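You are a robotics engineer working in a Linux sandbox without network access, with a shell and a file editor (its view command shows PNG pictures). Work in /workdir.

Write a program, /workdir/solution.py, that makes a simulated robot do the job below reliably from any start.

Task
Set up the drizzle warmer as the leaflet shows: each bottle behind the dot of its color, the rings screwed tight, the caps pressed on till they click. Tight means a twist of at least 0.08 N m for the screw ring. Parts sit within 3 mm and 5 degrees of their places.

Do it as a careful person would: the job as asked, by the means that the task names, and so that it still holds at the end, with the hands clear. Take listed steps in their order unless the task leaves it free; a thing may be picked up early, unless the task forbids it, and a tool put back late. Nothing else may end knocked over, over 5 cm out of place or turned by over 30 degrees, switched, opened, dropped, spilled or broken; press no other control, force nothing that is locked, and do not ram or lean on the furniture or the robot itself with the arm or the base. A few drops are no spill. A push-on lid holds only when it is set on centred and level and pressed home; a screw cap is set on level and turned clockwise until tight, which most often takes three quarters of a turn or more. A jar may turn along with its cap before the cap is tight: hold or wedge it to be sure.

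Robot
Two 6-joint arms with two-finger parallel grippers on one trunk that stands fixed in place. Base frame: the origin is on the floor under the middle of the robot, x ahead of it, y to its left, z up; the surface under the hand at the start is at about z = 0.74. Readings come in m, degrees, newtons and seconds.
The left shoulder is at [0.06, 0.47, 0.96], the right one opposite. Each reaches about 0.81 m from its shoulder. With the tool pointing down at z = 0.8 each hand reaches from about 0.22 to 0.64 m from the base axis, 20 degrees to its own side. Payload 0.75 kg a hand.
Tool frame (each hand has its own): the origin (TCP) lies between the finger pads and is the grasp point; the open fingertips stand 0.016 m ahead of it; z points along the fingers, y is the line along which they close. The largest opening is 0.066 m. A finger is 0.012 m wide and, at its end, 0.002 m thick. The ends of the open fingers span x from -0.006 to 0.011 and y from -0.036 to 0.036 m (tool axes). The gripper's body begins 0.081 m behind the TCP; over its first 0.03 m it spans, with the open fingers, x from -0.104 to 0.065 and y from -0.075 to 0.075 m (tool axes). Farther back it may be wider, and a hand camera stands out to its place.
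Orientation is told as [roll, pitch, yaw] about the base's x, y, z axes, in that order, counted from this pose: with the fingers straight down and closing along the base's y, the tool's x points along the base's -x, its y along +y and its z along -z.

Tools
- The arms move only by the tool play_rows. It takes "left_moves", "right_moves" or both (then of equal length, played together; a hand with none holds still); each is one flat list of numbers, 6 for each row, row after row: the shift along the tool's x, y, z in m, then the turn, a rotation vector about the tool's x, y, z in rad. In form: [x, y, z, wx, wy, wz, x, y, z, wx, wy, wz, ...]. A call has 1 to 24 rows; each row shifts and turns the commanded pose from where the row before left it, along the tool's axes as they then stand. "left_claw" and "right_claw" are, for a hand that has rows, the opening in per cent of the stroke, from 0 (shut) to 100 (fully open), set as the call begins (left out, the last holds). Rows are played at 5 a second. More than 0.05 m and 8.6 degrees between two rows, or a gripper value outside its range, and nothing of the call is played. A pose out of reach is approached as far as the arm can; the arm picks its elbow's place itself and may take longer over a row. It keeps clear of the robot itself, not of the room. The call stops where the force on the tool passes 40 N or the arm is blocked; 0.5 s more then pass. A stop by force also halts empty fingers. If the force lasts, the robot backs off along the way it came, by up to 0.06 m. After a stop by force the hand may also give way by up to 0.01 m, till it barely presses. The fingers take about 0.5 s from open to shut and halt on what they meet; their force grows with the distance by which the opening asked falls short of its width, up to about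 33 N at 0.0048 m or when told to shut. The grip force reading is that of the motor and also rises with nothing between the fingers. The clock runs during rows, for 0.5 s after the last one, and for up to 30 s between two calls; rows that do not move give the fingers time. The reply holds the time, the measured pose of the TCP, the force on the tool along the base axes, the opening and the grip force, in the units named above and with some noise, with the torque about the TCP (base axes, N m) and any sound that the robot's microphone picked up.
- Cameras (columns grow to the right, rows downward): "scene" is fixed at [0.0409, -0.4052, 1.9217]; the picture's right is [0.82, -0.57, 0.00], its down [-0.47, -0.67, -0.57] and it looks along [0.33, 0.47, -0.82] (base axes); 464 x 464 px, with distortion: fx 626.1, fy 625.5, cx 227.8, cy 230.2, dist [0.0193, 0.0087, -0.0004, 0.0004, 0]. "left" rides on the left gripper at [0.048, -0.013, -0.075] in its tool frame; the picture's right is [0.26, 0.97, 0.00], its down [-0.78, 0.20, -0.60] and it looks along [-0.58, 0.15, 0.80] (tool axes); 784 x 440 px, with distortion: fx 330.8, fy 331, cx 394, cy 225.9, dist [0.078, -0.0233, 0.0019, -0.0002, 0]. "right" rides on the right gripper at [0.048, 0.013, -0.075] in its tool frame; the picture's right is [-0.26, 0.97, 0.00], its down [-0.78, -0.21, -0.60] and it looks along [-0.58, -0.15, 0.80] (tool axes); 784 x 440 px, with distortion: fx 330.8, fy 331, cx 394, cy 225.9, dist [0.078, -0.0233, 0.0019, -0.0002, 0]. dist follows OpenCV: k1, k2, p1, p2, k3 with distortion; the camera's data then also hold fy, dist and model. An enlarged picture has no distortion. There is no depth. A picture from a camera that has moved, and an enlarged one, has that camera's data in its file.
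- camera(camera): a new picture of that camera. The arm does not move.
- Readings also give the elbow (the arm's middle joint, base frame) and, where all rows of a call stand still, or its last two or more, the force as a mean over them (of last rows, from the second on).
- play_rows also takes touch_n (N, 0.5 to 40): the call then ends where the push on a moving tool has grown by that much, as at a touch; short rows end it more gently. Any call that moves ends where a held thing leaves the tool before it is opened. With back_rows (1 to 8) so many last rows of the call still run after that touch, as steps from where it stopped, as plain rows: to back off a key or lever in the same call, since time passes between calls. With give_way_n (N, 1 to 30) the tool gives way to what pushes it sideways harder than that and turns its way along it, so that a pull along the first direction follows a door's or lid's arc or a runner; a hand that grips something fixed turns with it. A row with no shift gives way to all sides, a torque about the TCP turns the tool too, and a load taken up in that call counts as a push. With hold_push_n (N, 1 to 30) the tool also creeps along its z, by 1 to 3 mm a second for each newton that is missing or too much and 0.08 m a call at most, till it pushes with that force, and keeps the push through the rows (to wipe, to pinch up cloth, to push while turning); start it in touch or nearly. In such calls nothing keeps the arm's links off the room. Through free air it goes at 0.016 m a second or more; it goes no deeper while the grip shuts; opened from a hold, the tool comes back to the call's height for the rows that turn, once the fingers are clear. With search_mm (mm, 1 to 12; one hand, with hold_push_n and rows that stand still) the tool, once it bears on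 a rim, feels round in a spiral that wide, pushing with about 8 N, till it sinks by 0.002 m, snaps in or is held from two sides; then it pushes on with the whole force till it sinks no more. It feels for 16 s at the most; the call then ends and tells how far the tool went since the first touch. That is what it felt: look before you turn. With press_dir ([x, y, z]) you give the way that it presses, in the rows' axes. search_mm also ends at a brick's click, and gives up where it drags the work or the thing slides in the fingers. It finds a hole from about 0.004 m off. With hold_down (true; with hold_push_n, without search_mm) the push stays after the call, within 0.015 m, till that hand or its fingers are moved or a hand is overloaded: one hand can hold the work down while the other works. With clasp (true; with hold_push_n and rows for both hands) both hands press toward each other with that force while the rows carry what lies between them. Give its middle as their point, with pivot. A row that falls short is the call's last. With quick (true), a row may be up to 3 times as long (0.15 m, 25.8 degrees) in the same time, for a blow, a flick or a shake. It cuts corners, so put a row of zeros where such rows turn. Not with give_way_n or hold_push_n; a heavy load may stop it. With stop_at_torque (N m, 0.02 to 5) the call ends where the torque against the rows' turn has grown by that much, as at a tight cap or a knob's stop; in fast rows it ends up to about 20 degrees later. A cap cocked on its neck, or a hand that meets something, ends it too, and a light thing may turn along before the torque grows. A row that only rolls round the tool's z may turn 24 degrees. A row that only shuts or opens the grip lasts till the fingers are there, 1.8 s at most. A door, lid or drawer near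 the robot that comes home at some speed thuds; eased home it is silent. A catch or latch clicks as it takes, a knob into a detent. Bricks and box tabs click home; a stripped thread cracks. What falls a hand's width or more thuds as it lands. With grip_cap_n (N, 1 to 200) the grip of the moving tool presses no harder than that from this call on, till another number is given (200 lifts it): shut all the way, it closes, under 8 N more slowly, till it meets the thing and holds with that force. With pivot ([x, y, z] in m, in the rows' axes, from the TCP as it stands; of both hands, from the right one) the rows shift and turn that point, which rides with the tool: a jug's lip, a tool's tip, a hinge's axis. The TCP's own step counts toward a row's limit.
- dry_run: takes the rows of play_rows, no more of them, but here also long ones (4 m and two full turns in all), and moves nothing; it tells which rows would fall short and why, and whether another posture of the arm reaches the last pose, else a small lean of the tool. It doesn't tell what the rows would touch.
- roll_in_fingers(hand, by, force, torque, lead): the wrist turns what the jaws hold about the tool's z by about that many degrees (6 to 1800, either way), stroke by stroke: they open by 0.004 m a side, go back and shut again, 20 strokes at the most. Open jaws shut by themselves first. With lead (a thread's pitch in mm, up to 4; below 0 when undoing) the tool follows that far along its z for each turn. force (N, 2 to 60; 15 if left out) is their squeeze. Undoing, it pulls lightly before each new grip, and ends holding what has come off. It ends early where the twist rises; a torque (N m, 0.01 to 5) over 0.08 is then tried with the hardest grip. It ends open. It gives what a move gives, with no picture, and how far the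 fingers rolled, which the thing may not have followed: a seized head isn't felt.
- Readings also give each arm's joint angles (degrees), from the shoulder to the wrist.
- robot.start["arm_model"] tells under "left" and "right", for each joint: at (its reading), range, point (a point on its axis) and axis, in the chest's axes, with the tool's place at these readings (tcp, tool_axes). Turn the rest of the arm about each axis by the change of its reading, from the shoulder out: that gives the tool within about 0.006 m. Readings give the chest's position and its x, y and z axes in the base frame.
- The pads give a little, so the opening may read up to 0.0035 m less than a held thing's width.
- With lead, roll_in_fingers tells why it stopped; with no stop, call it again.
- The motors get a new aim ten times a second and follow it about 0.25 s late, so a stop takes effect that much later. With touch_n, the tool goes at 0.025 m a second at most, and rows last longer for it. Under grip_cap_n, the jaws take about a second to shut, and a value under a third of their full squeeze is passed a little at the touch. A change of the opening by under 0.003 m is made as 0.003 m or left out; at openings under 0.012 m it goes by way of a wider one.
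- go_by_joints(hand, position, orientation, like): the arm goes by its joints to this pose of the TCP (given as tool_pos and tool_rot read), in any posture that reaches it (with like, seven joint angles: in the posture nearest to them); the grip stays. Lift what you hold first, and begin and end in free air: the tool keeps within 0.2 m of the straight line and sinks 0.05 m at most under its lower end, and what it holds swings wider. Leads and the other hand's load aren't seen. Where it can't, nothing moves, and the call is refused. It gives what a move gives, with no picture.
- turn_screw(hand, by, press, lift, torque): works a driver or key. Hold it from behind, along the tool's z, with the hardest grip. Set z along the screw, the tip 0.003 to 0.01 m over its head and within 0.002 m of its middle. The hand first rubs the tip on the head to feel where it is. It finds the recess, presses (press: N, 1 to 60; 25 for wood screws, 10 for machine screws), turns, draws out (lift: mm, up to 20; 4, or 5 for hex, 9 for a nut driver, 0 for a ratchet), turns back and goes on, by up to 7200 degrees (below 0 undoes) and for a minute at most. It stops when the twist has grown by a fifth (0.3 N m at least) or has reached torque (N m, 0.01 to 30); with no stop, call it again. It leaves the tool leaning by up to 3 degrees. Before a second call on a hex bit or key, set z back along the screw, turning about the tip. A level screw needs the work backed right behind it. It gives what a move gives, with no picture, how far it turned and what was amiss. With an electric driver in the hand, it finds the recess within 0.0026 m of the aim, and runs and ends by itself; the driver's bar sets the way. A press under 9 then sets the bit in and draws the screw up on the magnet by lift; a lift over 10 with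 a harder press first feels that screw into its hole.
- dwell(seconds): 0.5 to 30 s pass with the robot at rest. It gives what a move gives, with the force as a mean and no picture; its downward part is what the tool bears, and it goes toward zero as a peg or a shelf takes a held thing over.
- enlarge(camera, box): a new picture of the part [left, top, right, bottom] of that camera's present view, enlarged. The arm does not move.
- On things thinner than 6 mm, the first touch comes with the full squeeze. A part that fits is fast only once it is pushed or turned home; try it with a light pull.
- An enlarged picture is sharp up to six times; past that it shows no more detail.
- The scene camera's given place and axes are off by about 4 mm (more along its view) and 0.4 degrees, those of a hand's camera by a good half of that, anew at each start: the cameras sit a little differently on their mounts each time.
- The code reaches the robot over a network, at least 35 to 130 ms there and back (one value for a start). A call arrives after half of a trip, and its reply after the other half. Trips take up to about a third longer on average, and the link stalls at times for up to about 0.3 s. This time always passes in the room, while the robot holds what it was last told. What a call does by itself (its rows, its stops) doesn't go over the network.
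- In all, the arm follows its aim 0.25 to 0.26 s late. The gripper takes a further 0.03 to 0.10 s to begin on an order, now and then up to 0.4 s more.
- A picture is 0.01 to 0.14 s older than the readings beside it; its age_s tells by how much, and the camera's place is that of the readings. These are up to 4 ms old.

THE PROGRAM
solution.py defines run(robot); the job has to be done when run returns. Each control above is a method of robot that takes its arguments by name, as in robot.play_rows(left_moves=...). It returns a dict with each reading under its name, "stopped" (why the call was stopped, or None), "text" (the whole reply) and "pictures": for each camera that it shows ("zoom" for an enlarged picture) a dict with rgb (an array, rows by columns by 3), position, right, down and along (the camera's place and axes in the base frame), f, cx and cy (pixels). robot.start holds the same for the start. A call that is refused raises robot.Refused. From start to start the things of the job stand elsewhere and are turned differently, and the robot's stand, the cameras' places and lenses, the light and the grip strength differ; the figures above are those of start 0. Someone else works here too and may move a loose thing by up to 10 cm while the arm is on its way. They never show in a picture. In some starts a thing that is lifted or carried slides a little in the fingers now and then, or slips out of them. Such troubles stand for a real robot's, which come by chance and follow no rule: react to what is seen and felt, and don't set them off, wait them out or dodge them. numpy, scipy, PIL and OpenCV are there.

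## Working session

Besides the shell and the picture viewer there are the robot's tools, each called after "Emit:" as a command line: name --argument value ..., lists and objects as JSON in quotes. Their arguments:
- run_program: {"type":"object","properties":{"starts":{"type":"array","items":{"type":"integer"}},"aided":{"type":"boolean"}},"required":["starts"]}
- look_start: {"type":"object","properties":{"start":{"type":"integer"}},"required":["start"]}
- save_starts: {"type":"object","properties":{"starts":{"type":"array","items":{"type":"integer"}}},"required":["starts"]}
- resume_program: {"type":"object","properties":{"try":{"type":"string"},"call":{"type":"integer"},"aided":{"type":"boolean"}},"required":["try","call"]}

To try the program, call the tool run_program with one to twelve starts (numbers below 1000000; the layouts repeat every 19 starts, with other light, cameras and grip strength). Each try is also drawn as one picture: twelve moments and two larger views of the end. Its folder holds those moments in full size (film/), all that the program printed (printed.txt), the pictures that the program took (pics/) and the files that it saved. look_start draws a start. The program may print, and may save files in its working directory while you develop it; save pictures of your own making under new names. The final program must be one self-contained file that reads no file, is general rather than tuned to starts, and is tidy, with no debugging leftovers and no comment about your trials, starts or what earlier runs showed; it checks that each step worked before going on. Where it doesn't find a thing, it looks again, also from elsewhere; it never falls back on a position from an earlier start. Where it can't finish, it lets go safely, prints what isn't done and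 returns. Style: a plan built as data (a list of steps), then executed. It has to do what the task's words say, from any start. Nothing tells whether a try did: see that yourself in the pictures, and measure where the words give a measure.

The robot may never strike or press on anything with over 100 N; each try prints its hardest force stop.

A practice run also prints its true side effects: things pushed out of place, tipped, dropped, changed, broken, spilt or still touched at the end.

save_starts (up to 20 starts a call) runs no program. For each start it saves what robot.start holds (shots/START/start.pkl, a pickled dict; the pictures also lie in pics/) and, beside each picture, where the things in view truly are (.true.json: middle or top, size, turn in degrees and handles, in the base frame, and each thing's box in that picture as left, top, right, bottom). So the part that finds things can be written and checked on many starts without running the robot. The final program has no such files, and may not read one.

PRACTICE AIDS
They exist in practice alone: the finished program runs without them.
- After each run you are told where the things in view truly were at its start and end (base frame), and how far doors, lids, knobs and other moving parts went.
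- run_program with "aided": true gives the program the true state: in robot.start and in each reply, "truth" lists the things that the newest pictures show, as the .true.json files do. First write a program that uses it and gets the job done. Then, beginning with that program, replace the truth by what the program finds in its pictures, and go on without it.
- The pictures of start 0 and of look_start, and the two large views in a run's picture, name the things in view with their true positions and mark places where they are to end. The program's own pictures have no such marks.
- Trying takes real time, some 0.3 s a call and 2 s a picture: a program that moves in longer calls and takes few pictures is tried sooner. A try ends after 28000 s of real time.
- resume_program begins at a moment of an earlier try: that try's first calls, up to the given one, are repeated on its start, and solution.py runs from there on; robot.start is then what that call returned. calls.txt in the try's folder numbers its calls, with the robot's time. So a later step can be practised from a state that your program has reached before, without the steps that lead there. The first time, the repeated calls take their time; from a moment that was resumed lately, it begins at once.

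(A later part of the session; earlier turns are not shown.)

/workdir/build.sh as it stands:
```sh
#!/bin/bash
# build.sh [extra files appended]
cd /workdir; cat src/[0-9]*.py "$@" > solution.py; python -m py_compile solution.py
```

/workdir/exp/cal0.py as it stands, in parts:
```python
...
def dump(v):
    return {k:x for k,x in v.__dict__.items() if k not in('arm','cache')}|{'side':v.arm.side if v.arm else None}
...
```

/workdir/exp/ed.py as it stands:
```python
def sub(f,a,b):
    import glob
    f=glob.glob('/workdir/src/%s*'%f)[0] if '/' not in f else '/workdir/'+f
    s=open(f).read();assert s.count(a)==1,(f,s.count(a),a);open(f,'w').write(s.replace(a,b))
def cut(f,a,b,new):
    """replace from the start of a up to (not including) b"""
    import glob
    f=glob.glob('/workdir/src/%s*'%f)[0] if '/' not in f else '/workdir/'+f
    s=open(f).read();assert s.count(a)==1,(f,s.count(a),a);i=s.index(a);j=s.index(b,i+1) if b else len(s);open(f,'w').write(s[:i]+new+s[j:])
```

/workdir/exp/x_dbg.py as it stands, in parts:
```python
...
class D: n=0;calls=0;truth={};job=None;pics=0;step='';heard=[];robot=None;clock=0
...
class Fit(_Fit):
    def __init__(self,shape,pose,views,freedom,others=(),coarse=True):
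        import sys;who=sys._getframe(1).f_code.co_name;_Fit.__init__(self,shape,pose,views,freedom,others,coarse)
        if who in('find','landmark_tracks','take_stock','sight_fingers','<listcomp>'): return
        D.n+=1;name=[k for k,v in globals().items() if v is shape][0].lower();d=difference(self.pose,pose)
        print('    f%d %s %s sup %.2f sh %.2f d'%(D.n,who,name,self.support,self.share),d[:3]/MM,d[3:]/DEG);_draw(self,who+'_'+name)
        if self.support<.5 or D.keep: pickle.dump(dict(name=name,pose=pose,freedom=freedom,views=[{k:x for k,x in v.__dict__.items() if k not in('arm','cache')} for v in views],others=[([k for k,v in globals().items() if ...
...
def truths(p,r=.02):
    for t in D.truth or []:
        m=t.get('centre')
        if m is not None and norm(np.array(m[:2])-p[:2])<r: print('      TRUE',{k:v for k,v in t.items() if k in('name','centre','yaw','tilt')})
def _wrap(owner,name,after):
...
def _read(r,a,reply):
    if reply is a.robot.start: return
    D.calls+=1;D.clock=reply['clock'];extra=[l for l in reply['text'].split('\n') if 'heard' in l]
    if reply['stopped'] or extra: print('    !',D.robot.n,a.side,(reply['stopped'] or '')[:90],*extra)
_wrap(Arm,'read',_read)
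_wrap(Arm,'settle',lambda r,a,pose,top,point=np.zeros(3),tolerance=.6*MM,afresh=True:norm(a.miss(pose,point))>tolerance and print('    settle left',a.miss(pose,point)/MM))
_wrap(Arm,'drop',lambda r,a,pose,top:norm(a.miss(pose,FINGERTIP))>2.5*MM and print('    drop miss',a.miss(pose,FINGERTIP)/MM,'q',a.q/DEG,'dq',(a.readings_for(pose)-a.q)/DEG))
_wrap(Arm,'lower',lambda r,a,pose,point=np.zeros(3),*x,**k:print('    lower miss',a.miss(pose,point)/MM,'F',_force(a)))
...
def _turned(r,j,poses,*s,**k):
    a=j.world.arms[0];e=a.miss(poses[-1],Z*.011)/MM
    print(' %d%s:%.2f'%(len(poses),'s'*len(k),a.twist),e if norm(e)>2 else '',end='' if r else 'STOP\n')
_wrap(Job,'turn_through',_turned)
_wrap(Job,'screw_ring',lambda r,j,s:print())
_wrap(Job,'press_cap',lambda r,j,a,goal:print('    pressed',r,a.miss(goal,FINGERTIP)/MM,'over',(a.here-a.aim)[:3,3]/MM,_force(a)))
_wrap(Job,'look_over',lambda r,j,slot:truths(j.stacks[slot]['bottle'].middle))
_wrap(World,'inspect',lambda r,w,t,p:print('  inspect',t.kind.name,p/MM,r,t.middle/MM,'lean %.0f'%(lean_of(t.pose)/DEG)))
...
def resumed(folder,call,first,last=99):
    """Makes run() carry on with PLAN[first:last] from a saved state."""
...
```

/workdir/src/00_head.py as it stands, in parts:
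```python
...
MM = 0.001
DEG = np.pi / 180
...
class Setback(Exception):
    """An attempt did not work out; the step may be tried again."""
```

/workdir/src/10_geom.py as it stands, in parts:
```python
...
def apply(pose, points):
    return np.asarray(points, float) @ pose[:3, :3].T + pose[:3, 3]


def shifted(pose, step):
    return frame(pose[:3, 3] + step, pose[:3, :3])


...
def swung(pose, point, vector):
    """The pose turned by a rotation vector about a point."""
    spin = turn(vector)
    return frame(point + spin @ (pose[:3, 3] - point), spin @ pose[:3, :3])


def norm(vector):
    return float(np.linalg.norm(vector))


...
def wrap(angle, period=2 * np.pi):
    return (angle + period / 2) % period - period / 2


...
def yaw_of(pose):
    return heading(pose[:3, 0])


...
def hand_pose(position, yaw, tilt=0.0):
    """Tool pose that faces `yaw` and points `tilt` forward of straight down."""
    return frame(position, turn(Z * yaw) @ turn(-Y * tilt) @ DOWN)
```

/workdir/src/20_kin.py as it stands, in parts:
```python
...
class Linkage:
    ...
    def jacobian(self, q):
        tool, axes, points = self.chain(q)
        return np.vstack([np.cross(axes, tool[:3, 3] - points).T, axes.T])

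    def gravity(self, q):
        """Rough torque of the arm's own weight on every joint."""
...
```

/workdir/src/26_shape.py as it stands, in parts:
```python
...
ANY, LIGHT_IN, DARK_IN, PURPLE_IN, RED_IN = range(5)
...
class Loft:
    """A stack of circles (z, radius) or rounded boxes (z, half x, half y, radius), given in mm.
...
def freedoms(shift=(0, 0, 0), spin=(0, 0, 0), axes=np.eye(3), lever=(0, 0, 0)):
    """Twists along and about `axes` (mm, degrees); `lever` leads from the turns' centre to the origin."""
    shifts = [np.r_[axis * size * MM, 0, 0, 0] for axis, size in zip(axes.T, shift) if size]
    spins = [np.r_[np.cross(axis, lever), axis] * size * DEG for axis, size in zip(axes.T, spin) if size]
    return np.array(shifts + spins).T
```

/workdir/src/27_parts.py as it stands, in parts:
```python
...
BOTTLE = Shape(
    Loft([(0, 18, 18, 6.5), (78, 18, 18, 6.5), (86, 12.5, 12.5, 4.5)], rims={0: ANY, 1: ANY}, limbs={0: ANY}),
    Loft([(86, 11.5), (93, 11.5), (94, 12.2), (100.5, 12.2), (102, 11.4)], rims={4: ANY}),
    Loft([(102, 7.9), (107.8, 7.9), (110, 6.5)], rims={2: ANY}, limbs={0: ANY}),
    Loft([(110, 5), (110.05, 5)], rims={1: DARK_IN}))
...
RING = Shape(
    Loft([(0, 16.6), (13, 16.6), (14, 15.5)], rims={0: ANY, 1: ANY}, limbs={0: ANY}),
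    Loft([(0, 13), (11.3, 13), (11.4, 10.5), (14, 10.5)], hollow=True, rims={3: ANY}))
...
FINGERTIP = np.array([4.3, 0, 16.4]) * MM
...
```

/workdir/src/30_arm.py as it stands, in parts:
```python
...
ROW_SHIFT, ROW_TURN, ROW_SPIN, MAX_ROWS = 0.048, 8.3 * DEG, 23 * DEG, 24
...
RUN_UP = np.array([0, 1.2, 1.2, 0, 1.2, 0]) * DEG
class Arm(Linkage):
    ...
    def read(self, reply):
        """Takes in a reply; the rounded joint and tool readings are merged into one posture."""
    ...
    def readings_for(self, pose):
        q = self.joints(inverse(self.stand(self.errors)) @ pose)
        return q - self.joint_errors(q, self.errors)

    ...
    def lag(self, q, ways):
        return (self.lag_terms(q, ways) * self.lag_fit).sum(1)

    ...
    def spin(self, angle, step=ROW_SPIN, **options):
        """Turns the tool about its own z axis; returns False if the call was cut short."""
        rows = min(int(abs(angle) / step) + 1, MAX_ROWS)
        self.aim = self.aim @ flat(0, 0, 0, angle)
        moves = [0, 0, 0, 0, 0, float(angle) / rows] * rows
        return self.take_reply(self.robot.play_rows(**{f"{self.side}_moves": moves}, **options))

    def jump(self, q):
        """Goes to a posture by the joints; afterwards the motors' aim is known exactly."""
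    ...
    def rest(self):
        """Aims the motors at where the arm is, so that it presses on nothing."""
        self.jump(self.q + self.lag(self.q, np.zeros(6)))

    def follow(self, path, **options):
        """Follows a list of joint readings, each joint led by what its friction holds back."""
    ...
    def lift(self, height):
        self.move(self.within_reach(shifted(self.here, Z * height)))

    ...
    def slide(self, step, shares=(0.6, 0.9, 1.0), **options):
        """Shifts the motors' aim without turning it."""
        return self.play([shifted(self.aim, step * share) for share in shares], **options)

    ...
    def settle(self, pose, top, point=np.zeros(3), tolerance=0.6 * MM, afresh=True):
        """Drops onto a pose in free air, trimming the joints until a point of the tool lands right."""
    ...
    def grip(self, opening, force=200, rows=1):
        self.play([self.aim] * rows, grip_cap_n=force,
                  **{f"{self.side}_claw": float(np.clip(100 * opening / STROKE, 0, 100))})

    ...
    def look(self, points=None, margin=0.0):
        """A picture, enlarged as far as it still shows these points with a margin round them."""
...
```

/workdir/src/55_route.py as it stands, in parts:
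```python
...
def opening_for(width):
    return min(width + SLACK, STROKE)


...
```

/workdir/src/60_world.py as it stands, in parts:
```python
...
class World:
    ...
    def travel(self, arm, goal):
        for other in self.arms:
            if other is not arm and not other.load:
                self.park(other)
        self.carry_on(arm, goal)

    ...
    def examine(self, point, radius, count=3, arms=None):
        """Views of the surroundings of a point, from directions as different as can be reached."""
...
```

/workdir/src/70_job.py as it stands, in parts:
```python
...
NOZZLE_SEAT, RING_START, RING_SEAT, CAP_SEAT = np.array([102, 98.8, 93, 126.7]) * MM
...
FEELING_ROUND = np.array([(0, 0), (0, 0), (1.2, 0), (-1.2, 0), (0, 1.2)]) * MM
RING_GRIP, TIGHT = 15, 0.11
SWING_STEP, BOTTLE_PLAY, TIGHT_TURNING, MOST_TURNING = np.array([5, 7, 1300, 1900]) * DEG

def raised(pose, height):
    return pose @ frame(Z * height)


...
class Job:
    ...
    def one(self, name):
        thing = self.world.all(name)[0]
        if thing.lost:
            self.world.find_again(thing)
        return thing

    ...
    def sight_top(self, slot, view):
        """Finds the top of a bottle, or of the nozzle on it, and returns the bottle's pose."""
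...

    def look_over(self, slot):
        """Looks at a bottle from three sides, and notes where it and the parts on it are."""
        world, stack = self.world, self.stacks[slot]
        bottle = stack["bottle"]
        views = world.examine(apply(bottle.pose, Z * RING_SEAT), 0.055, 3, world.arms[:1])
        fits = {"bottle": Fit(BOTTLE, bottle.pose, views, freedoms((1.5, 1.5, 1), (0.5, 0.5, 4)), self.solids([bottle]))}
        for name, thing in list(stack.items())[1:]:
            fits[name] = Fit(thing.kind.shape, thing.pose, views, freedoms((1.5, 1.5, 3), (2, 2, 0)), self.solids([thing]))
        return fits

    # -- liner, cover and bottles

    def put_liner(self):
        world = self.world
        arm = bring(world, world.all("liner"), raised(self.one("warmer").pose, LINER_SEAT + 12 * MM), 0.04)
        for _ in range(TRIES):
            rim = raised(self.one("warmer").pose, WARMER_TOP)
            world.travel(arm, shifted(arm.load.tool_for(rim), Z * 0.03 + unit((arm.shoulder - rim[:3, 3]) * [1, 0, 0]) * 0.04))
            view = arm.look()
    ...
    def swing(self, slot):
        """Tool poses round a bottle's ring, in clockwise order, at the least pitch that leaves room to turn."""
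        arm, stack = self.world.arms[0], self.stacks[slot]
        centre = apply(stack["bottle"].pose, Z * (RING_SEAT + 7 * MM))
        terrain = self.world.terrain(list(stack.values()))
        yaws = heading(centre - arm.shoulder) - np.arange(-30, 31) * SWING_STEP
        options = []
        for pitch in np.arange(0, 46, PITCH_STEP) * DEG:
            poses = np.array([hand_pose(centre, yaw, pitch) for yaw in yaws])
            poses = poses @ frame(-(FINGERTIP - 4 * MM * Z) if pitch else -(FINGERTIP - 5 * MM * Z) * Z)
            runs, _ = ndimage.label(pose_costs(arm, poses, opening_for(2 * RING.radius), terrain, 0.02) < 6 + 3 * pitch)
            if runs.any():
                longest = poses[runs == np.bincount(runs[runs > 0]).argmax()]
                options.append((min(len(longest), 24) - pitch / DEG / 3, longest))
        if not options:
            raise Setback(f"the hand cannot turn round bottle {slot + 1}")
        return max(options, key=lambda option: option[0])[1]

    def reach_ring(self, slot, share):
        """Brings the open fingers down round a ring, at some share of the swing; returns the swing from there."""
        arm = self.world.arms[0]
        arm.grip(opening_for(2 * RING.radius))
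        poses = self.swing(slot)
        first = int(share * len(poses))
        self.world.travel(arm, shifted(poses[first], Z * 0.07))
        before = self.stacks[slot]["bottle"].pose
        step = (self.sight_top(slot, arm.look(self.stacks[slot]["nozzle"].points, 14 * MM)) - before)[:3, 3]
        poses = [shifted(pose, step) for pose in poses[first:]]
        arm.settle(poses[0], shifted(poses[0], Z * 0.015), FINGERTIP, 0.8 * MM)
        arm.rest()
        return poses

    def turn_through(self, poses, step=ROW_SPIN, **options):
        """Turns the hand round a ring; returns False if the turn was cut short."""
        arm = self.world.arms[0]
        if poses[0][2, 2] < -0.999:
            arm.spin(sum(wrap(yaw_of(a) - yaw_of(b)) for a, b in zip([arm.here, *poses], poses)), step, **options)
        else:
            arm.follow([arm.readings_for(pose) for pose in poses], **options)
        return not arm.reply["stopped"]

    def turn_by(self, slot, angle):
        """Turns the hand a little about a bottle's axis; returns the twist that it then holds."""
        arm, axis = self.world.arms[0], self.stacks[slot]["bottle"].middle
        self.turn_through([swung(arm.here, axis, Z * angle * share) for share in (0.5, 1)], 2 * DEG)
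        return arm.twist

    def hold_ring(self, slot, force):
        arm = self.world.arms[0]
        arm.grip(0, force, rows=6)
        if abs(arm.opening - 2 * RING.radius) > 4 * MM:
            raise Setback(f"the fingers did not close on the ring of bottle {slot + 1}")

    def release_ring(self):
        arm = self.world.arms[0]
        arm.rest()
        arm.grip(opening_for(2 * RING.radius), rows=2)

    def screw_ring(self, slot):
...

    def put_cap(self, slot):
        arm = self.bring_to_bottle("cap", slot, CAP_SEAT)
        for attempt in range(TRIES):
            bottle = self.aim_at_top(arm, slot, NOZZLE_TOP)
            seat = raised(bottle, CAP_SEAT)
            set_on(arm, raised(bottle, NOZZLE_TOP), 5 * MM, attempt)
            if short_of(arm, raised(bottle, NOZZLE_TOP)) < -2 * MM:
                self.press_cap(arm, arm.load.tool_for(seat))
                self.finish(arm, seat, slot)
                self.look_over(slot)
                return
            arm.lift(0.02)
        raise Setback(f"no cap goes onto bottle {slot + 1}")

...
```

View /workdir/tmp/m1.png

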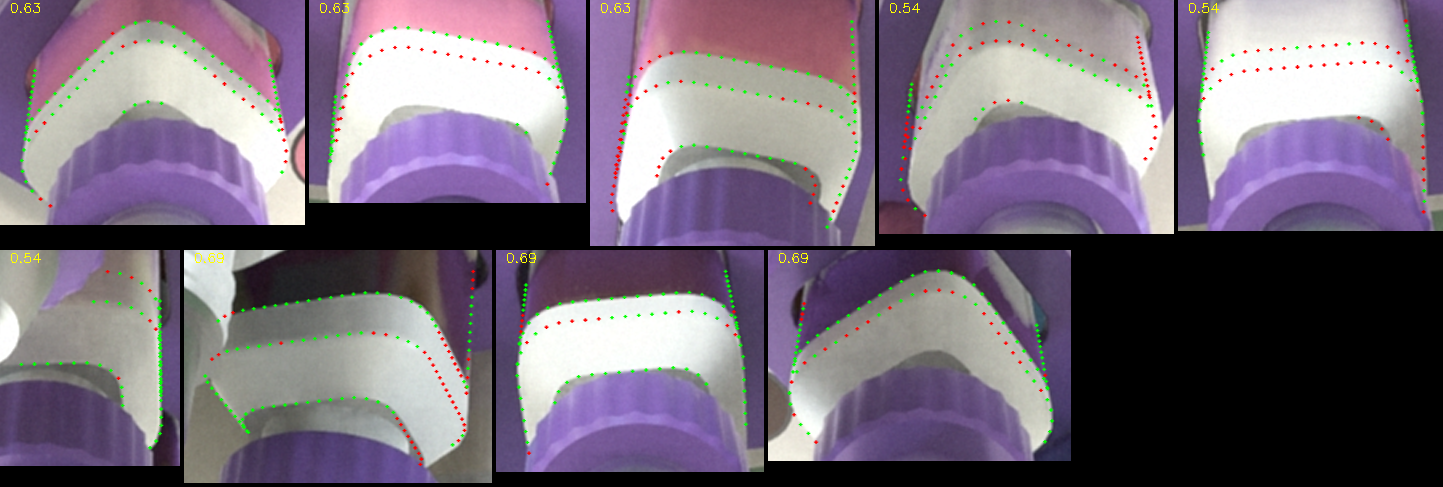

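```bash
cd /workdir && python - <<'E'
exec(open('exp/ed.py').read())
sub('27','''    Loft([(0, 18, 18, 6.5), (78, 18, 18, 6.5), (86, 12.5, 12.5, 4.5)], rims={0: ANY, 1: ANY}, limbs={0: ANY}),''',
'''    Loft([(0, 18, 18, 8.5), (72, 18, 18, 8.5), (78.7, 18, 18, 8.5), (86, 12.2, 12.2, 5.5)],
         rims={0: ANY, 1: ANY, 2: ANY, 3: ANY}, limbs={0: ANY, 1: ANY}),''')
cut('70','    def look_over(','    # -- liner','''    def look_over(self, slot):
        """Looks at a bottle from three sides; returns the fit of every part of its stack, and its yaw."""
        world, stack = self.world, self.stacks[slot]
        bottle, solids = stack["bottle"], self.solids(stack.values()) + [self.one("warmer").solid]
        views = world.examine(apply(bottle.pose, Z * (RING_SEAT + 8 * MM)), 0.04, 3, world.arms[:1])
        fits = {}
        for name, thing in stack.items():
            freedom = freedoms((1.5, 1.5, 1), (0.5, 0.5, 4)) if thing is bottle else freedoms((1.5, 1.5, 3), (2, 2, 0))
            others = solids + [other.solid for other in stack.values() if other is not thing]
            fits[name] = Fit(thing.kind.shape, thing.pose, views, freedom, others)
            if thing is bottle:
                singles = [Fit(BOTTLE, fits[name].pose, [view], freedoms((0.6, 0.6, 0.6), (0, 0, 3)), others) for view in views]
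        yaws = [wrap(yaw_of(fit.pose) - yaw_of(self.one("cover").pose), np.pi / 2) for fit in (fits["bottle"], *singles)]
        return fits, float(np.median(yaws))

''')
cut('70','    def reach_ring(','    def put_cap','''    def reach_ring(self, slot, share):
        """Brings the open fingers down round a ring, at some share of the swing; returns the swing from there."""
        arm, stack = self.world.arms[0], self.stacks[slot]
        arm.grip(opening_for(2 * RING.radius))
        poses = self.swing(slot)
        first = int(share * len(poses))
        self.world.travel(arm, shifted(poses[first], Z * 0.07))
        before = stack["bottle"].pose
        step = (self.sight_top(slot, arm.look(stack["nozzle"].points, 14 * MM)) - before)[:3, 3]
        poses = np.array([shifted(pose, step) for pose in poses[first:]])
        arm.settle(poses[0], shifted(poses[0], Z * 0.015), FINGERTIP, 0.8 * MM)
        arm.rest()
        return poses

    def turn_through(self, poses, step=ROW_SPIN, **options):
        """Turns the hand round a ring; returns False if the turn was cut short."""
        arm = self.world.arms[0]
        if poses[0][2, 2] < -0.999:
            arm.spin(sum(wrap(yaw_of(a) - yaw_of(b)) for a, b in zip([arm.here, *poses], poses)), step, **options)
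        else:
            arm.follow([arm.readings_for(pose) for pose in poses], **options)
        return not arm.reply["stopped"]

    def turn_by(self, slot, angle, **options):
        """Turns the hand slowly about a bottle's axis."""
        arm, axis = self.world.arms[0], self.stacks[slot]["bottle"].middle
        shares = np.linspace(0, 1, int(abs(angle) / SLOW_STEP) + 2)[1:]
        return self.turn_through([swung(arm.here, axis, Z * angle * share) for share in shares], SLOW_STEP, **options)

    def hold_ring(self, slot, force):
        arm = self.world.arms[0]
        arm.grip(0, force, rows=6)
        if abs(arm.opening - 2 * RING.radius) > 4 * MM:
            raise Setback(f"the fingers did not close on the ring of bottle {slot + 1}")

    def release_ring(self):
        self.world.arms[0].grip(opening_for(2 * RING.radius), rows=2)

    def stroke(self, slot, poses, turned, idle):
        """Turns the held ring through some poses; returns whether it has twice resisted being turned on."""
        arm = self.world.arms[0]
        for first in range(0, len(poses), 14):
            step = 15 * DEG if turned + first * SWING_STEP < LOOSE_TURNING else SLOW_STEP
            if not self.turn_through(poses[first:first + 14], step, stop_at_torque=TIGHT):
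                arm.rest()
                return not self.turn_by(slot, -14 * DEG, stop_at_torque=TIGHT) or arm.twist > idle + TIGHT
            if arm.twist > idle + TIGHT:
                return True
        return False

    def screw_ring(self, slot):
        """Turns the ring down its thread until it resists; the bottle, dragged along, is turned back."""
        arm, stack = self.world.arms[0], self.stacks[slot]
        poses = self.reach_ring(slot, 0)
        self.turn_by(slot, -SWING_STEP)
        idle, turned = arm.twist, 0.0
        while turned < MOST_TURNING:
            sweep = np.arange(len(poses)) * SWING_STEP
            sunk = np.minimum((turned + sweep) / FULL_TURNING, 1) * (RING_START - RING_SEAT)
            path = [shifted(pose, -Z * depth) for pose, depth in zip(poses, sunk)]
            miss = arm.miss(path[1], FINGERTIP)
            if norm(miss) > 0.8 * MM:
                arm.slide(0.7 * miss)
            self.hold_ring(slot, RING_GRIP * max(turned / FULL_TURNING, 1))
            arm.slide(-Z * (sunk[-1] - sunk[0]), [1])
            if self.stroke(slot, path[2:], turned, idle):
                arm.rest()
                self.turn_by(slot, BOTTLE_PLAY)
                self.release_ring()
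                arm.lift(0.065)
                stack["ring"].pose = raised(stack["bottle"].pose, RING_SEAT)
                return
            self.release_ring()
            reached = max(int(np.argmin([abs(wrap(yaw_of(pose) - yaw_of(arm.here))) for pose in poses])), 2)
            self.turn_through([shifted(pose, -Z * sunk[reached]) for pose in poses[reached:0:-1]])
            turned += max(sweep[reached - 1], 30 * DEG)
        raise Setback(f"the ring of bottle {slot + 1} does not come tight")

    def square_bottle(self, slot):
        """Turns a bottle by its tight ring until it stands square in its hole."""
        for _ in range(3):
            _, yaw = self.look_over(slot)
            if abs(yaw) < 3 * DEG:
                return
            self.reach_ring(slot, 0.5)
            self.turn_by(slot, -np.sign(yaw) * SLOW_STEP)
            self.hold_ring(slot, RING_GRIP)
            self.turn_by(slot, -np.clip(yaw, -BOTTLE_PLAY, BOTTLE_PLAY))
            self.release_ring()
            self.world.arms[0].lift(0.065)

''')
sub('70','''RING_GRIP, TIGHT = 15, 0.11
SWING_STEP, BOTTLE_PLAY, TIGHT_TURNING, MOST_TURNING = np.array([5, 7, 1300, 1900]) * DEG''','''RING_GRIP, TIGHT = 15, 0.13
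SWING_STEP, SLOW_STEP, BOTTLE_PLAY = np.array([5, 3, 7]) * DEG
LOOSE_TURNING, FULL_TURNING, MOST_TURNING = np.array([850, 1150, 2000]) * DEG''')
sub('70','''centre = apply(stack["bottle"].pose, Z * (RING_SEAT + 7 * MM))''','''centre = stack["ring"].middle''')
sub('exp/x_dbg.py',"lambda r,j,slot:truths(j.stacks[slot]['bottle'].middle))","lambda r,j,slot:(print('    yaw %.1f of %.1f'%(r[1]/DEG,yaw_of(j.one('cover').pose)/DEG)),truths(j.stacks[slot]['bottle'].middle)))")
sub('exp/x_dbg.py',"print('    drop miss',a.miss(pose,FINGERTIP)/MM,'q',a.q/DEG,'dq',(a.readings_for(pose)-a.q)/DEG))","print('    drop miss',a.miss(pose,FINGERTIP)/MM))")
sub('exp/x_dbg.py',"norm(a.miss(pose,FINGERTIP))>2.5*MM and","norm(a.miss(pose,FINGERTIP))>4*MM and")
sub('exp/x_dbg.py',"print('      TRUE',{k:v for k,v in t.items() if k in('name','centre','yaw','tilt')})","print('      TRUE',t['name'],t['centre'],t['yaw'],t['tilt'])")
sub('exp/x_dbg.py',"if who in('find','landmark_tracks','take_stock','sight_fingers','<listcomp>'): return","if who in('find','landmark_tracks','take_stock','sight_fingers'): return")
sub('exp/x_dbg.py',"if reply['stopped'] or extra: print(","if (reply['stopped'] and 'torque' not in reply['stopped']) or extra: print(")
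sub('exp/x_dbg.py',"end='' if r else 'STOP\\n')","end='' if r else 'STOP')")
E
cat > exp/x_r.py <<'E'
ATTEMPTS=1;D.keep=True;D.more=900
resumed('031_start10',508,12)
E
./build.sh exp/x_dbg.py exp/x_r.py
```

```text
(no output)
```

Emit:
resume_program --try "031_start10" --call 508 --aided true

```text
start 10: the program ran to its end; ended at 1586 s after 860 calls; force stops 0; side effects: none; picture: runs/037_start10/film.png
truly, at the start (base frame, m): drizzle warmer middle [0.506, 0.204, 0.765], turned -97.0 degrees; warmer liner middle [0.385, 0.156, 0.763], turned -91.0 degrees; warmer cover middle [0.272, 0.163, 0.746], turned -96.0 degrees; pink candy bottle middle [0.394, 0.387, 0.795], turned -83.0 degrees; piping nozzle middle [0.543, 0.015, 0.756], turned -164.0 degrees; white candy bottle middle [0.385, 0.326, 0.795], turned -104.0 degrees; piping nozzle middle [0.464, -0.212, 0.756], turned -166.0 degrees; chocolate bottle middle [0.476, 0.496, 0.795], turned -85.0 degrees; piping nozzle middle [0.331, -0.027, 0.756], turned 95.0 degrees; blue candy bottle middle [0.322, 0.479, 0.795], turned 30.0 degrees; piping nozzle middle [0.395, -0.033, 0.756], turned 66.0 degrees; candy thermometer middle [0.295, 0.345, 0.749], turned 170.0 degrees; screw ring middle [0.261, -0.107, 0.747], turned -89.0 degrees; tip cap middle [0.397, -0.222, 0.749], turned -99.0 degrees; screw ring middle [0.337, -0.095, 0.747], turned -96.0 degrees; tip cap middle [0.414, -0.106, 0.749], turned -102.0 degrees
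truly, at the end (base frame, m): drizzle warmer middle [0.506, 0.205, 0.765], turned -97.0 degrees; warmer liner middle [0.52, 0.202, 0.779], turned -97.0 degrees; warmer cover middle [0.52, 0.202, 0.8], turned -97.0 degrees; pink candy bottle middle [0.53, 0.285, 0.815], turned -97.0 degrees; piping nozzle middle [0.509, 0.118, 0.878], turned -101.0 degrees; white candy bottle middle [0.524, 0.229, 0.815], turned -97.0 degrees; piping nozzle middle [0.516, 0.173, 0.878], turned -137.0 degrees; chocolate bottle middle [0.517, 0.173, 0.815], turned -97.0 degrees; piping nozzle middle [0.531, 0.285, 0.878], turned 145.0 degrees; blue candy bottle middle [0.509, 0.119, 0.815], turned -7.0 degrees; piping nozzle middle [0.524, 0.229, 0.878], turned 89.0 degrees; candy thermometer middle [0.504, 0.068, 0.796], turned 97.0 degrees; screw ring middle [0.517, 0.173, 0.86], turned -101.0 degrees; tip cap middle [0.531, 0.285, 0.896], turned -67.0 degrees; tip cap middle [0.516, 0.173, 0.896], turned -86.0 degrees; screw ring middle [0.509, 0.119, 0.86], turned -86.0 degrees
 cap right [450.1 -99.0 749.5] lean 0 pitch 7  cost 4.6 -> [ 286.2   20.0  740.0] call 1225
    f120 take cap sup 0.72 sh 1.00 d [-0.2 -0.2  0.0] [ 0.0  0.0  0.0]
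    took 12.8 off [-1.0  0.0 -0.6]
    f121 check_hold cap sup 0.81 sh 0.68 d [-0.0 -0.1  0.5] [ 0.8 -1.0 -0.0]
  take cap left [ 286.2   20.0  749.5] lean 0 pitch 7  cost 0.4 -> seat call 1252
    f122 take cap sup 0.76 sh 1.00 d [-1.1 -0.7  0.0] [ 0.0  0.0  0.0]
    took 12.8 off [-0.5  0.0 -0.4]
    f123 check_hold cap sup 0.80 sh 0.69 d [ 0.3 -0.0  0.1] [-0.8 -1.2  0.0]
    f124 sight_top spout sup 0.69 sh 0.77 d [ 0.4  1.4  0.1] [ 0.0  0.0  0.0]
    drop miss [ 0.5 -0.7  5.5]
    settle left [ 0.1 -0.0 -1.0]
    drop miss [-1.1  0.7 -5.8]
    set_on [ 1.1 -0.7  0.8] F [ 2.2 -1.5  3.7]
    f125 check_hold cap sup 0.80 sh 0.68 d [ 0.1 -0.0 -0.2] [ 0.3 -0.2 -0.0]
    f126 sight_top spout sup 0.77 sh 0.77 d [-0.2  0.3  0.1] [ 0.0  0.0  0.0]
    drop miss [ 0.7  0.3  4.6]
    settle left [-0.0  0.2  1.5]
    set_on [-0.4  0.1 -6.2] F [ 6.1 -5.6  2.7]
    ! 1315 left  heard: snap
    pressed True [-0.8  0.3  1.4] over [  6.1   3.8  24.4] [-7.8  7.3 19.2]
    f127 look_over bottle sup 0.59 sh 0.43 d [ 0.2 -0.6  0.1] [-0.1 -0.1 -0.2]
    f128 look_over bottle sup 0.66 sh 0.36 d [-0.0 -0.2 -0.6] [ 0.0  0.0 -1.1]
    f129 look_over bottle sup 0.77 sh 0.43 d [ 0.3  0.2 -0.3] [ 0.0 -0.0 -0.4]
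    f130 look_over bottle sup 0.64 sh 0.37 d [ 0.4  0.6 -0.4] [ 0.0  0.0 -1.6]
    f131 look_over nozzle sup 0.45 sh 0.26 d [-0.4 -1.1 -1.5] [ 0.2  1.1  0.0]
    f132 look_over ring sup 0.56 sh 0.86 d [-0.0 -0.3 -0.0] [-0.7  0.7  0.0]
    f133 look_over cap sup 0.58 sh 1.00 d [-0.1 -0.6 -0.4] [-1.3  0.1 -0.0]
    yaw -1.0 of -96.6
      TRUE piping nozzle [0.509, 0.118, 0.878] -101.0 0
      TRUE blue candy bottle [0.509, 0.119, 0.815] -7.0 0
      TRUE screw ring [0.509, 0.119, 0.86] -86.0 0
== 20 thermometer into its hole call 1325 t 1534
  take thermometer left [ 292.3  346.7  748.7] lean 79 pitch 38  cost 8.1 -> seat call 1325
    f134 take probe sup 0.62 sh 1.00 d [ 0.8 -0.5 -0.0] [-0.0  0.0  0.8]
    took 26.9 off [ 1.3  0.0 -0.4]
    f135 put_thermometer probe sup 0.71 sh 1.00 d [ 0.1  0.5 -1.9] [ 0.3  0.9  0.0]
    f136 sight_warmer warmer sup 0.56 sh 0.51 d [ 0.9 -1.6 -0.1] [ 0.0  0.0 -0.2]
    f137 put_thermometer mouth sup 0.91 sh 1.00 d [-0.0  0.1 -0.0] [ 0.0  0.0  0.0]
    set_on [-0.5 -0.3 -5.4] F [-0.1 -1.4  3.9]
    lower miss [ -1.1  -0.2 -13.9] F [ 2.5 -6.9  9.8]
calls 1368 clock 1585.5 real 1277
```

```bash
cd /workdir; grep -v -E "look_over (bottle|nozzle)|take (ring|cap) sup|check_hold|sight_top|took" runs/037_start10/printed.txt | cut -c1-330 | head -130
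```

```text
== 12 ring screwed tight on bottle 1 call 508 t 0
  take ring left [337.4 -94.3 747.0] lean 0 pitch 15  cost 2.0 -> seat call 508
    settle left [ 0.4  0.4 -0.5]
    set_on [ -0.5  -0.4 -27.3] F [ 0.9  0.3  3.7]
    lower miss [-2.2  0.7 -1.3] F [ 5.2 -2.6 11.1]
 2:0.02  14s:0.07  14s:0.03  14s:0.01  14s:0.06  3s:0.02  60:0.02  14s:0.07  14s:0.03  14s:0.03  14s:0.03  3s:0.04  60:0.00  14s:0.03  14s:0.04  14s:0.06  14s:0.04  3s:0.02  60:0.06  14s:0.02  14s:0.01  14s:0.02  14s:0.16 [-5.2 -5.8 -3.1] 3:0.04 
    f51 look_over ring sup 0.59 sh 0.78 d [ 0.3  0.5 -0.1] [-0.6  0.3 -0.0]
    yaw -0.4 of -96.6
      TRUE pink candy bottle [0.53, 0.285, 0.815] -97.0 0
      TRUE piping nozzle [0.531, 0.285, 0.878] 144.0 0
      TRUE screw ring [0.53, 0.285, 0.86] -84.0 0
== 13 ring screwed tight on bottle 2 call 609 t 682
  take ring left [449.4 -38.4 747.0] lean 0 pitch 22  cost 2.6 -> seat call 609
    drop miss [-2.4  2.4 -3.6]
    set_on [  0.1   0.8 -28.2] F [ 1.0  0.5  4.6]
    lower miss [-2.4  0.6 -1.3] F [ 4.3 -2.1 10.2]
 2:0.03  14s:0.04  14s:0.00  14s:0.05  14s:0.04  3s:0.03  60:0.01  14s:0.07  14s:0.07 [-0.8 -0.7 -1.8] 14s:0.02 [-1.1 -0.0 -2.5] 14s:0.07 [-0.6  0.2 -2.8] 3s:0.00 [-1.1  0.4 -2.6] 60:0.06  14s:0.00  14s:0.00  14s:0.02  14s:0.03 [-1.1 -0.4 -1.8] 3s:0.01 [-1.1 -0.4 -1.8] 60:0.01 [-1.3  0.1 -1.7] 14s:0.05  14s:0.09  14s:0.10  14s:0
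    f61 look_over ring sup 0.60 sh 0.77 d [ 2.0  0.0 -0.4] [-0.0  0.1  0.0]
    yaw 1.2 of -96.6
      TRUE white candy bottle [0.523, 0.229, 0.815] -97.0 0
      TRUE piping nozzle [0.523, 0.23, 0.878] 89.0 0
== 14 ring screwed tight on bottle 3 call 721 t 838
  take ring left [ 260.9 -107.3  746.9] lean 0 pitch -22  cost 3.8 -> seat call 721
    settle left [ 0.2 -0.6  1.8]
    drop miss [-1.2  3.3 -3.8]
    drop miss [ 0.6 -0.5  4.6]
    settle left [ 0.5  0.1  0.9]
    set_on [  0.7   0.5 -25.8] F [ 1.2 -0.7  4.5]
    lower miss [ 0.3 -0.2  0.5] F [ 1.0  0.6  5.3]
 2:0.06  14s:0.02  14s:0.00 [-0.1  0.8 -2.3] 14s:0.01 [ 0.2  0.7 -2.1] 14s:0.01 [-0.3  0.1 -2.7] 3s:0.08 [-0.3  0.0 -2.8] 60:0.00 [-0.8  0.7 -3.2] 14s:0.05  14s:0.02  14s:0.04  14s:0.05  3s:0.01  60:0.05  14s:0.00  14s:0.05  14s:0.00  14s:0.01  3s:0.03  60:0.00  14s:0.01  14s:0.09  14s:0.05  14s:0.07 STOP 5s:0.04 STOP 3:0.03 
    f71 look_over ring sup 0.59 sh 0.85 d [-0.2 -0.3 -0.3] [ 0.2  0.4 -0.0]
    yaw -1.4 of -96.6
      TRUE piping nozzle [0.516, 0.174, 0.878] -138.0 0
      TRUE chocolate bottle [0.515, 0.174, 0.815] -98.0 0
      TRUE screw ring [0.515, 0.174, 0.86] -102.0 0
== 15 ring screwed tight on bottle 4 call 836 t 997
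  take ring right [ 556.2 -114.0  747.0] lean 0 pitch 15  cost 5.2 -> [ 340.0    5.0  740.0] call 836
  take ring left [ 340.0    5.0  747.0] lean 0 pitch 7  cost 0.3 -> seat call 863
    drop miss [-1.1 -1.0  5.4]
    settle left [ 0.2  0.6 -0.1]
    drop miss [-0.1  0.8 -5.0]
    set_on [  0.1  -0.9 -23.1] F [ 2.1  0.1  3.9]
    lower miss [-1.4  0.3 -2.8] F [ 4.0 -3.0  8.8]
    drop miss [-0.3 -0.9  6.2]
    drop miss [-1.0  1.0 -4.7]
    settle left [-1.0  1.0 -4.7]
 2:0.01  14s:0.02 [ 0.0  0.7 -3.4] 14s:0.03 [-0.8 -0.9 -5.5] 14s:0.03 [-1.2 -0.6 -3.7] 14s:0.02 [-1.3 -0.9 -3.6] 3s:0.01 [-1.1 -1.2 -4.5] 60:0.01 [-1.7  0.1 -6.0] 14s:0.07 [-0.7 -2.0  2.9] 14s:0.02 [-0.5 -2.5  1.7] 14s:0.00 [-0.9 -2.4  0.8] 14s:0.00  3s:0.01  60:0.01  14s:0.05  14s:0.04  14s:0.02  14s:0.04  3s:0.01  60:0.01 [-0.
    f83 look_over ring sup 0.57 sh 0.80 d [ 1.0  1.2  0.5] [-0.5 -0.6 -0.0]
    yaw -1.6 of -96.6
      TRUE piping nozzle [0.51, 0.118, 0.878] -101.0 0
      TRUE blue candy bottle [0.51, 0.119, 0.815] -7.0 0
      TRUE screw ring [0.51, 0.119, 0.86] -86.0 0
== 16 cap pressed onto bottle 1 call 974 t 1177
  take cap right [ 398.6 -220.8  749.5] lean 0 pitch 0  cost 4.2 -> [283.8  -2.5 740.0] call 974
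  take cap left [283.8  -2.5 749.5] lean 0 pitch 0  cost 0.1 -> seat call 1004
    drop miss [ 0.5  0.2  4.8]
    set_on [ 0.5 -0.0 -2.7] F [ 0.4 -0.8  4.4]
    ! 1047 left  heard: snap
    pressed True [-1.3 -0.4  0.6] over [  0.9   5.8  10.1] [ 7.1 -2.9 18.5]
    f94 look_over ring sup 0.59 sh 0.80 d [ 0.1 -0.6 -0.2] [-1.2  0.5  0.0]
    f95 look_over cap sup 0.62 sh 0.97 d [ 0.7  0.1 -0.7] [ 0.2 -1.1 -0.0]
    yaw -0.4 of -96.6
      TRUE pink candy bottle [0.53, 0.285, 0.815] -97.0 0
      TRUE piping nozzle [0.531, 0.285, 0.878] 145.0 0
      TRUE tip cap [0.531, 0.285, 0.896] -67.0 0
      TRUE screw ring [0.53, 0.285, 0.86] -84.0 0
== 17 cap pressed onto bottle 2 call 1057 t 1263
  take cap right [ 343.3 -158.6  749.5] lean 0 pitch 7  cost 4.2 -> [ 286.2   20.0  740.0] call 1057
  take cap left [ 286.2   20.0  749.5] lean 0 pitch 0  cost 0.0 -> seat call 1084
    drop miss [-0.1  0.7  4.9]
    settle left [-0.0 -0.3 -0.9]
    set_on [-0.0  0.4 -3.6] F [ 1.5 -0.5  4.6]
    ! 1127 left  heard: snap
    pressed True [-1.6  0.4  0.5] over [  0.8   6.0  10.8] [ 5.4 -2.2 18.5]
    f106 look_over ring sup 0.59 sh 0.80 d [ 0.0 -0.4 -0.2] [ 0.2  0.7 -0.0]
    f107 look_over cap sup 0.60 sh 0.98 d [ 0.6 -0.2 -0.7] [ 0.3 -0.9  0.0]
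    yaw 1.1 of -96.6
      TRUE white candy bottle [0.524, 0.229, 0.815] -97.0 0
      TRUE piping nozzle [0.524, 0.229, 0.878] 89.0 0
      TRUE tip cap [0.524, 0.229, 0.896] -65.0 0
== 18 cap pressed onto bottle 3 call 1139 t 1347
  take cap right [ 415.1 -105.2  749.5] lean 0 pitch 7  cost 4.3 -> [ 286.2   20.0  740.0] call 1139
  take cap left [ 286.2   20.0  749.5] lean 0 pitch 0  cost 0.2 -> seat call 1171
    drop miss [ 0.2 -1.5  9.6]
    drop miss [-0.9 -0.3 -4.1]
    drop miss [-0.1  0.8 -4.1]
    settle left [-0.1  0.8 -4.1]
    set_on [-0.6 -0.6 -3.0] F [ 5.1 -2.9  3.7]
    ! 1211 left  heard: snap
    pressed True [-1.0  0.6  0.8] over [  1.7   4.1  15.6] [ 5.8 -2.9 20.8]
    f118 look_over ring sup 0.57 sh 0.85 d [-0.3  0.3  0.3] [-0.1  0.0  0.0]
    f119 look_over cap sup 0.57 sh 1.00 d [-0.2  0.4 -0.5] [-0.4 -0.9 -0.0]
    yaw -0.3 of -96.6
      TRUE piping nozzle [0.516, 0.173, 0.878] -137.0 0
      TRUE chocolate bottle [0.517, 0.173, 0.815] -97.0 0
      TRUE screw ring [0.517, 0.173, 0.86] -101.0 0
      TRUE tip cap [0.516, 0.173, 0.896] -86.0 0
== 19 cap pressed onto bottle 4 call 1225 t 1437
  take cap right [450.1 -99.0 749.5] lean 0 pitch 7  cost 4.6 -> [ 286.2   20.0  740.0] call 1225
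  take cap left [ 286.2   20.0  749.5] lean 0 pitch 7  cost 0.4 -> seat call 1252
    drop miss [ 0.5 -0.7  5.5]
    settle left [ 0.1 -0.0 -1.0]
    drop miss [-1.1  0.7 -5.8]
    set_on [ 1.1 -0.7  0.8] F [ 2.2 -1.5  3.7]
    drop miss [ 0.7  0.3  4.6]
    settle left [-0.0  0.2  1.5]
    set_on [-0.4  0.1 -6.2] F [ 6.1 -5.6  2.7]
    ! 1315 left  heard: snap
    pressed True [-0.8  0.3  1.4] over [  6.1   3.8  24.4] [-7.8  7.3 19.2]
    f132 look_over ring sup 0.56 sh 0.86 d [-0.0 -0.3 -0.0] [-0.7  0.7  0.0]
    f133 look_over cap sup 0.58 sh 1.00 d [-0.1 -0.6 -0.4] [-1.3  0.1 -0.0]
    yaw -1.0 of -96.6
      TRUE piping nozzle [0.509, 0.118, 0.878] -101.0 0
      TRUE blue candy bottle [0.509, 0.119, 0.815] -7.0 0
      TRUE screw ring [0.509, 0.119, 0.86] -86.0 0
== 20 thermometer into its hole call 1325 t 1534
  take thermometer left [ 292.3  346.7  748.7] lean 79 pitch 38  cost 8.1 -> seat call 1325
    f134 take probe sup 0.62 sh 1.00 d [ 0.8 -0.5 -0.0] [-0.0  0.0  0.8]
    f135 put_thermometer probe sup 0.71 sh 1.00 d [ 0.1  0.5 -1.9] [ 0.3  0.9  0.0]
    f136 sight_warmer warmer sup 0.56 sh 0.51 d [ 0.9 -1.6 -0.1] [ 0.0  0.0 -0.2]
    f137 put_thermometer mouth sup 0.91 sh 1.00 d [-0.0  0.1 -0.0] [ 0.0  0.0  0.0]
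    set_on [-0.5 -0.3 -5.4] F [-0.1 -1.4  3.9]
    lower miss [ -1.1  -0.2 -13.9] F [ 2.5 -6.9  9.8]
calls 1368 clock 1585.5 real 1277
```

View /workdir/runs/037_start10/film.png

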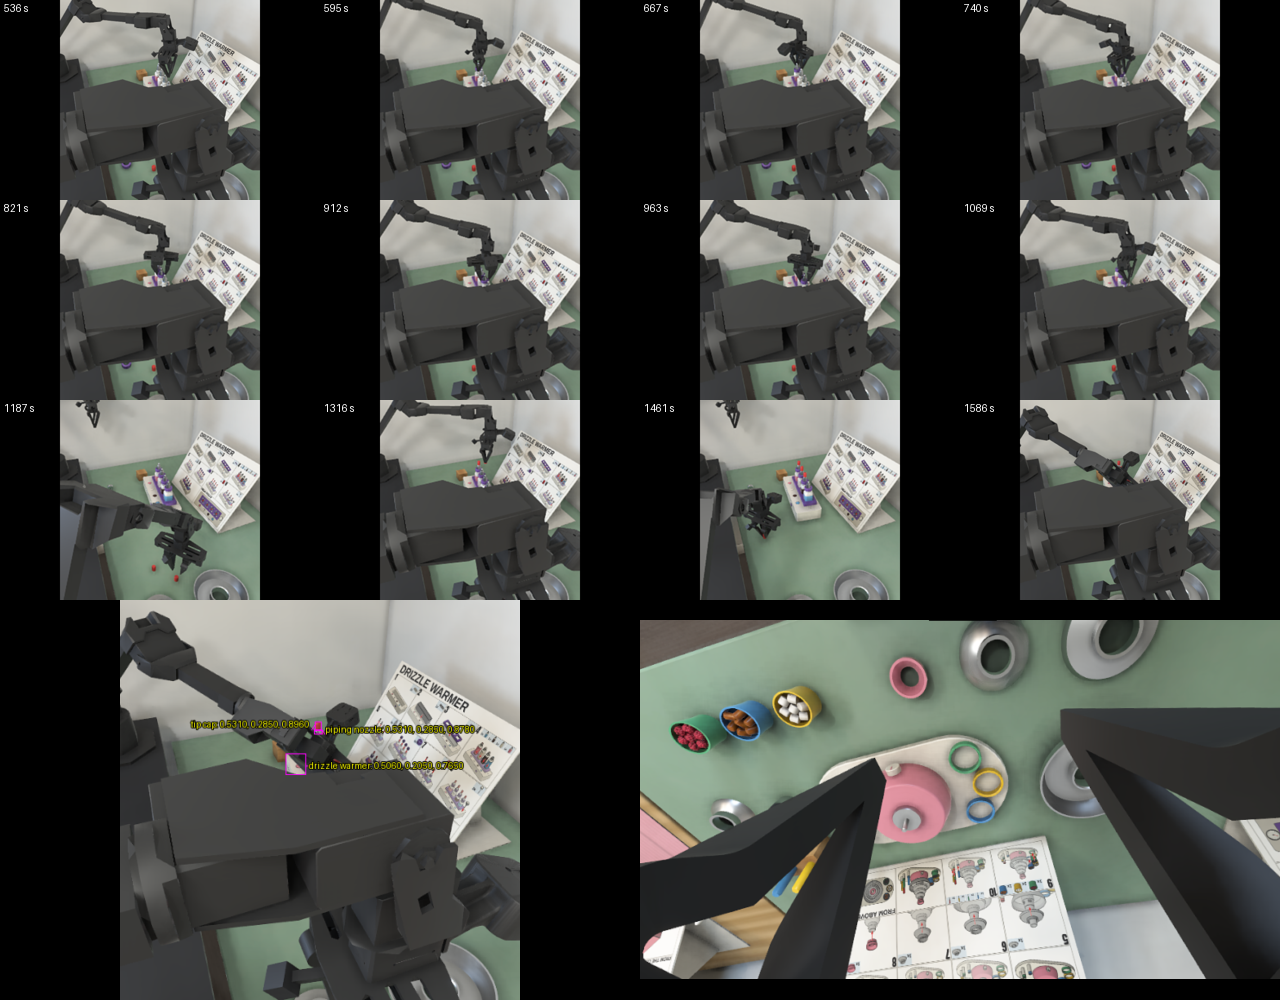

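```bash
cd /workdir && cat > exp/x_r.py <<'E'
def test(job):
    w=job.world;a=w.arms[0];log=[]
    poses=[hand_pose((.51,.118,.96),-38*DEG,7*DEG),hand_pose((.53,.285,.96),-21*DEG,0),hand_pose((.337,-.094,.80),-65*DEG,15*DEG),hand_pose((.29,.02,.80),-63*DEG,0),hand_pose((.35,.46,.83),0,0),hand_pose((.45,-.03,.81),-52*DEG,22*DEG)]
    for ip,pose in enumerate(poses):
        for iv,ru in enumerate(([0,1.2,1.2,0,1.2,0],[0,1.5,2.2,0,1.2,0],[0,2.5,3,0,1.5,0])):
            w.travel(a,shifted(pose,np.array([-.015,.01,.04])))
            top=shifted(pose,Z*11*MM);trim=np.zeros(6);out=[]
            for k in range(5):
                p=pose if k<4 else shifted(pose,-Z*9*MM)
                goal,start=a.readings_for(p),a.readings_for(top)
                ways=np.where(a.readings_for(shifted(top,-10*MM*Z))<start,-1,1)*(RUN_UP>0)
                lead=a.lag(goal,ways)+trim;back=-ways*np.array(ru)*DEG
                J=a.jacobian(start)[2]
                if iv: back[1]+=min((10*MM-J@back)/J[1],0)
                rec=[]
                for q in(start+back,start,goal): a.jump(q+lead);rec.append((q+lead,a.q.copy()))
                log.append(dict(ip=ip,iv=iv,k=k,ways=ways,goal=goal,rec=rec,g=a.gravity(goal),miss=a.miss(p,FINGERTIP)))
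                if k==0 or k==2: trim+=.9*(goal-a.q)*(1 if k==0 else .5)
                out.append(a.miss(p,FINGERTIP)/MM)
            print(ip,iv,*out)
    pickle.dump((log,a.lag_fit),open('log.pkl','wb'))
resumed('031_start10',508,test)
E
./build.sh exp/x_dbg.py exp/x_r.py
```

```text
(no output)
```

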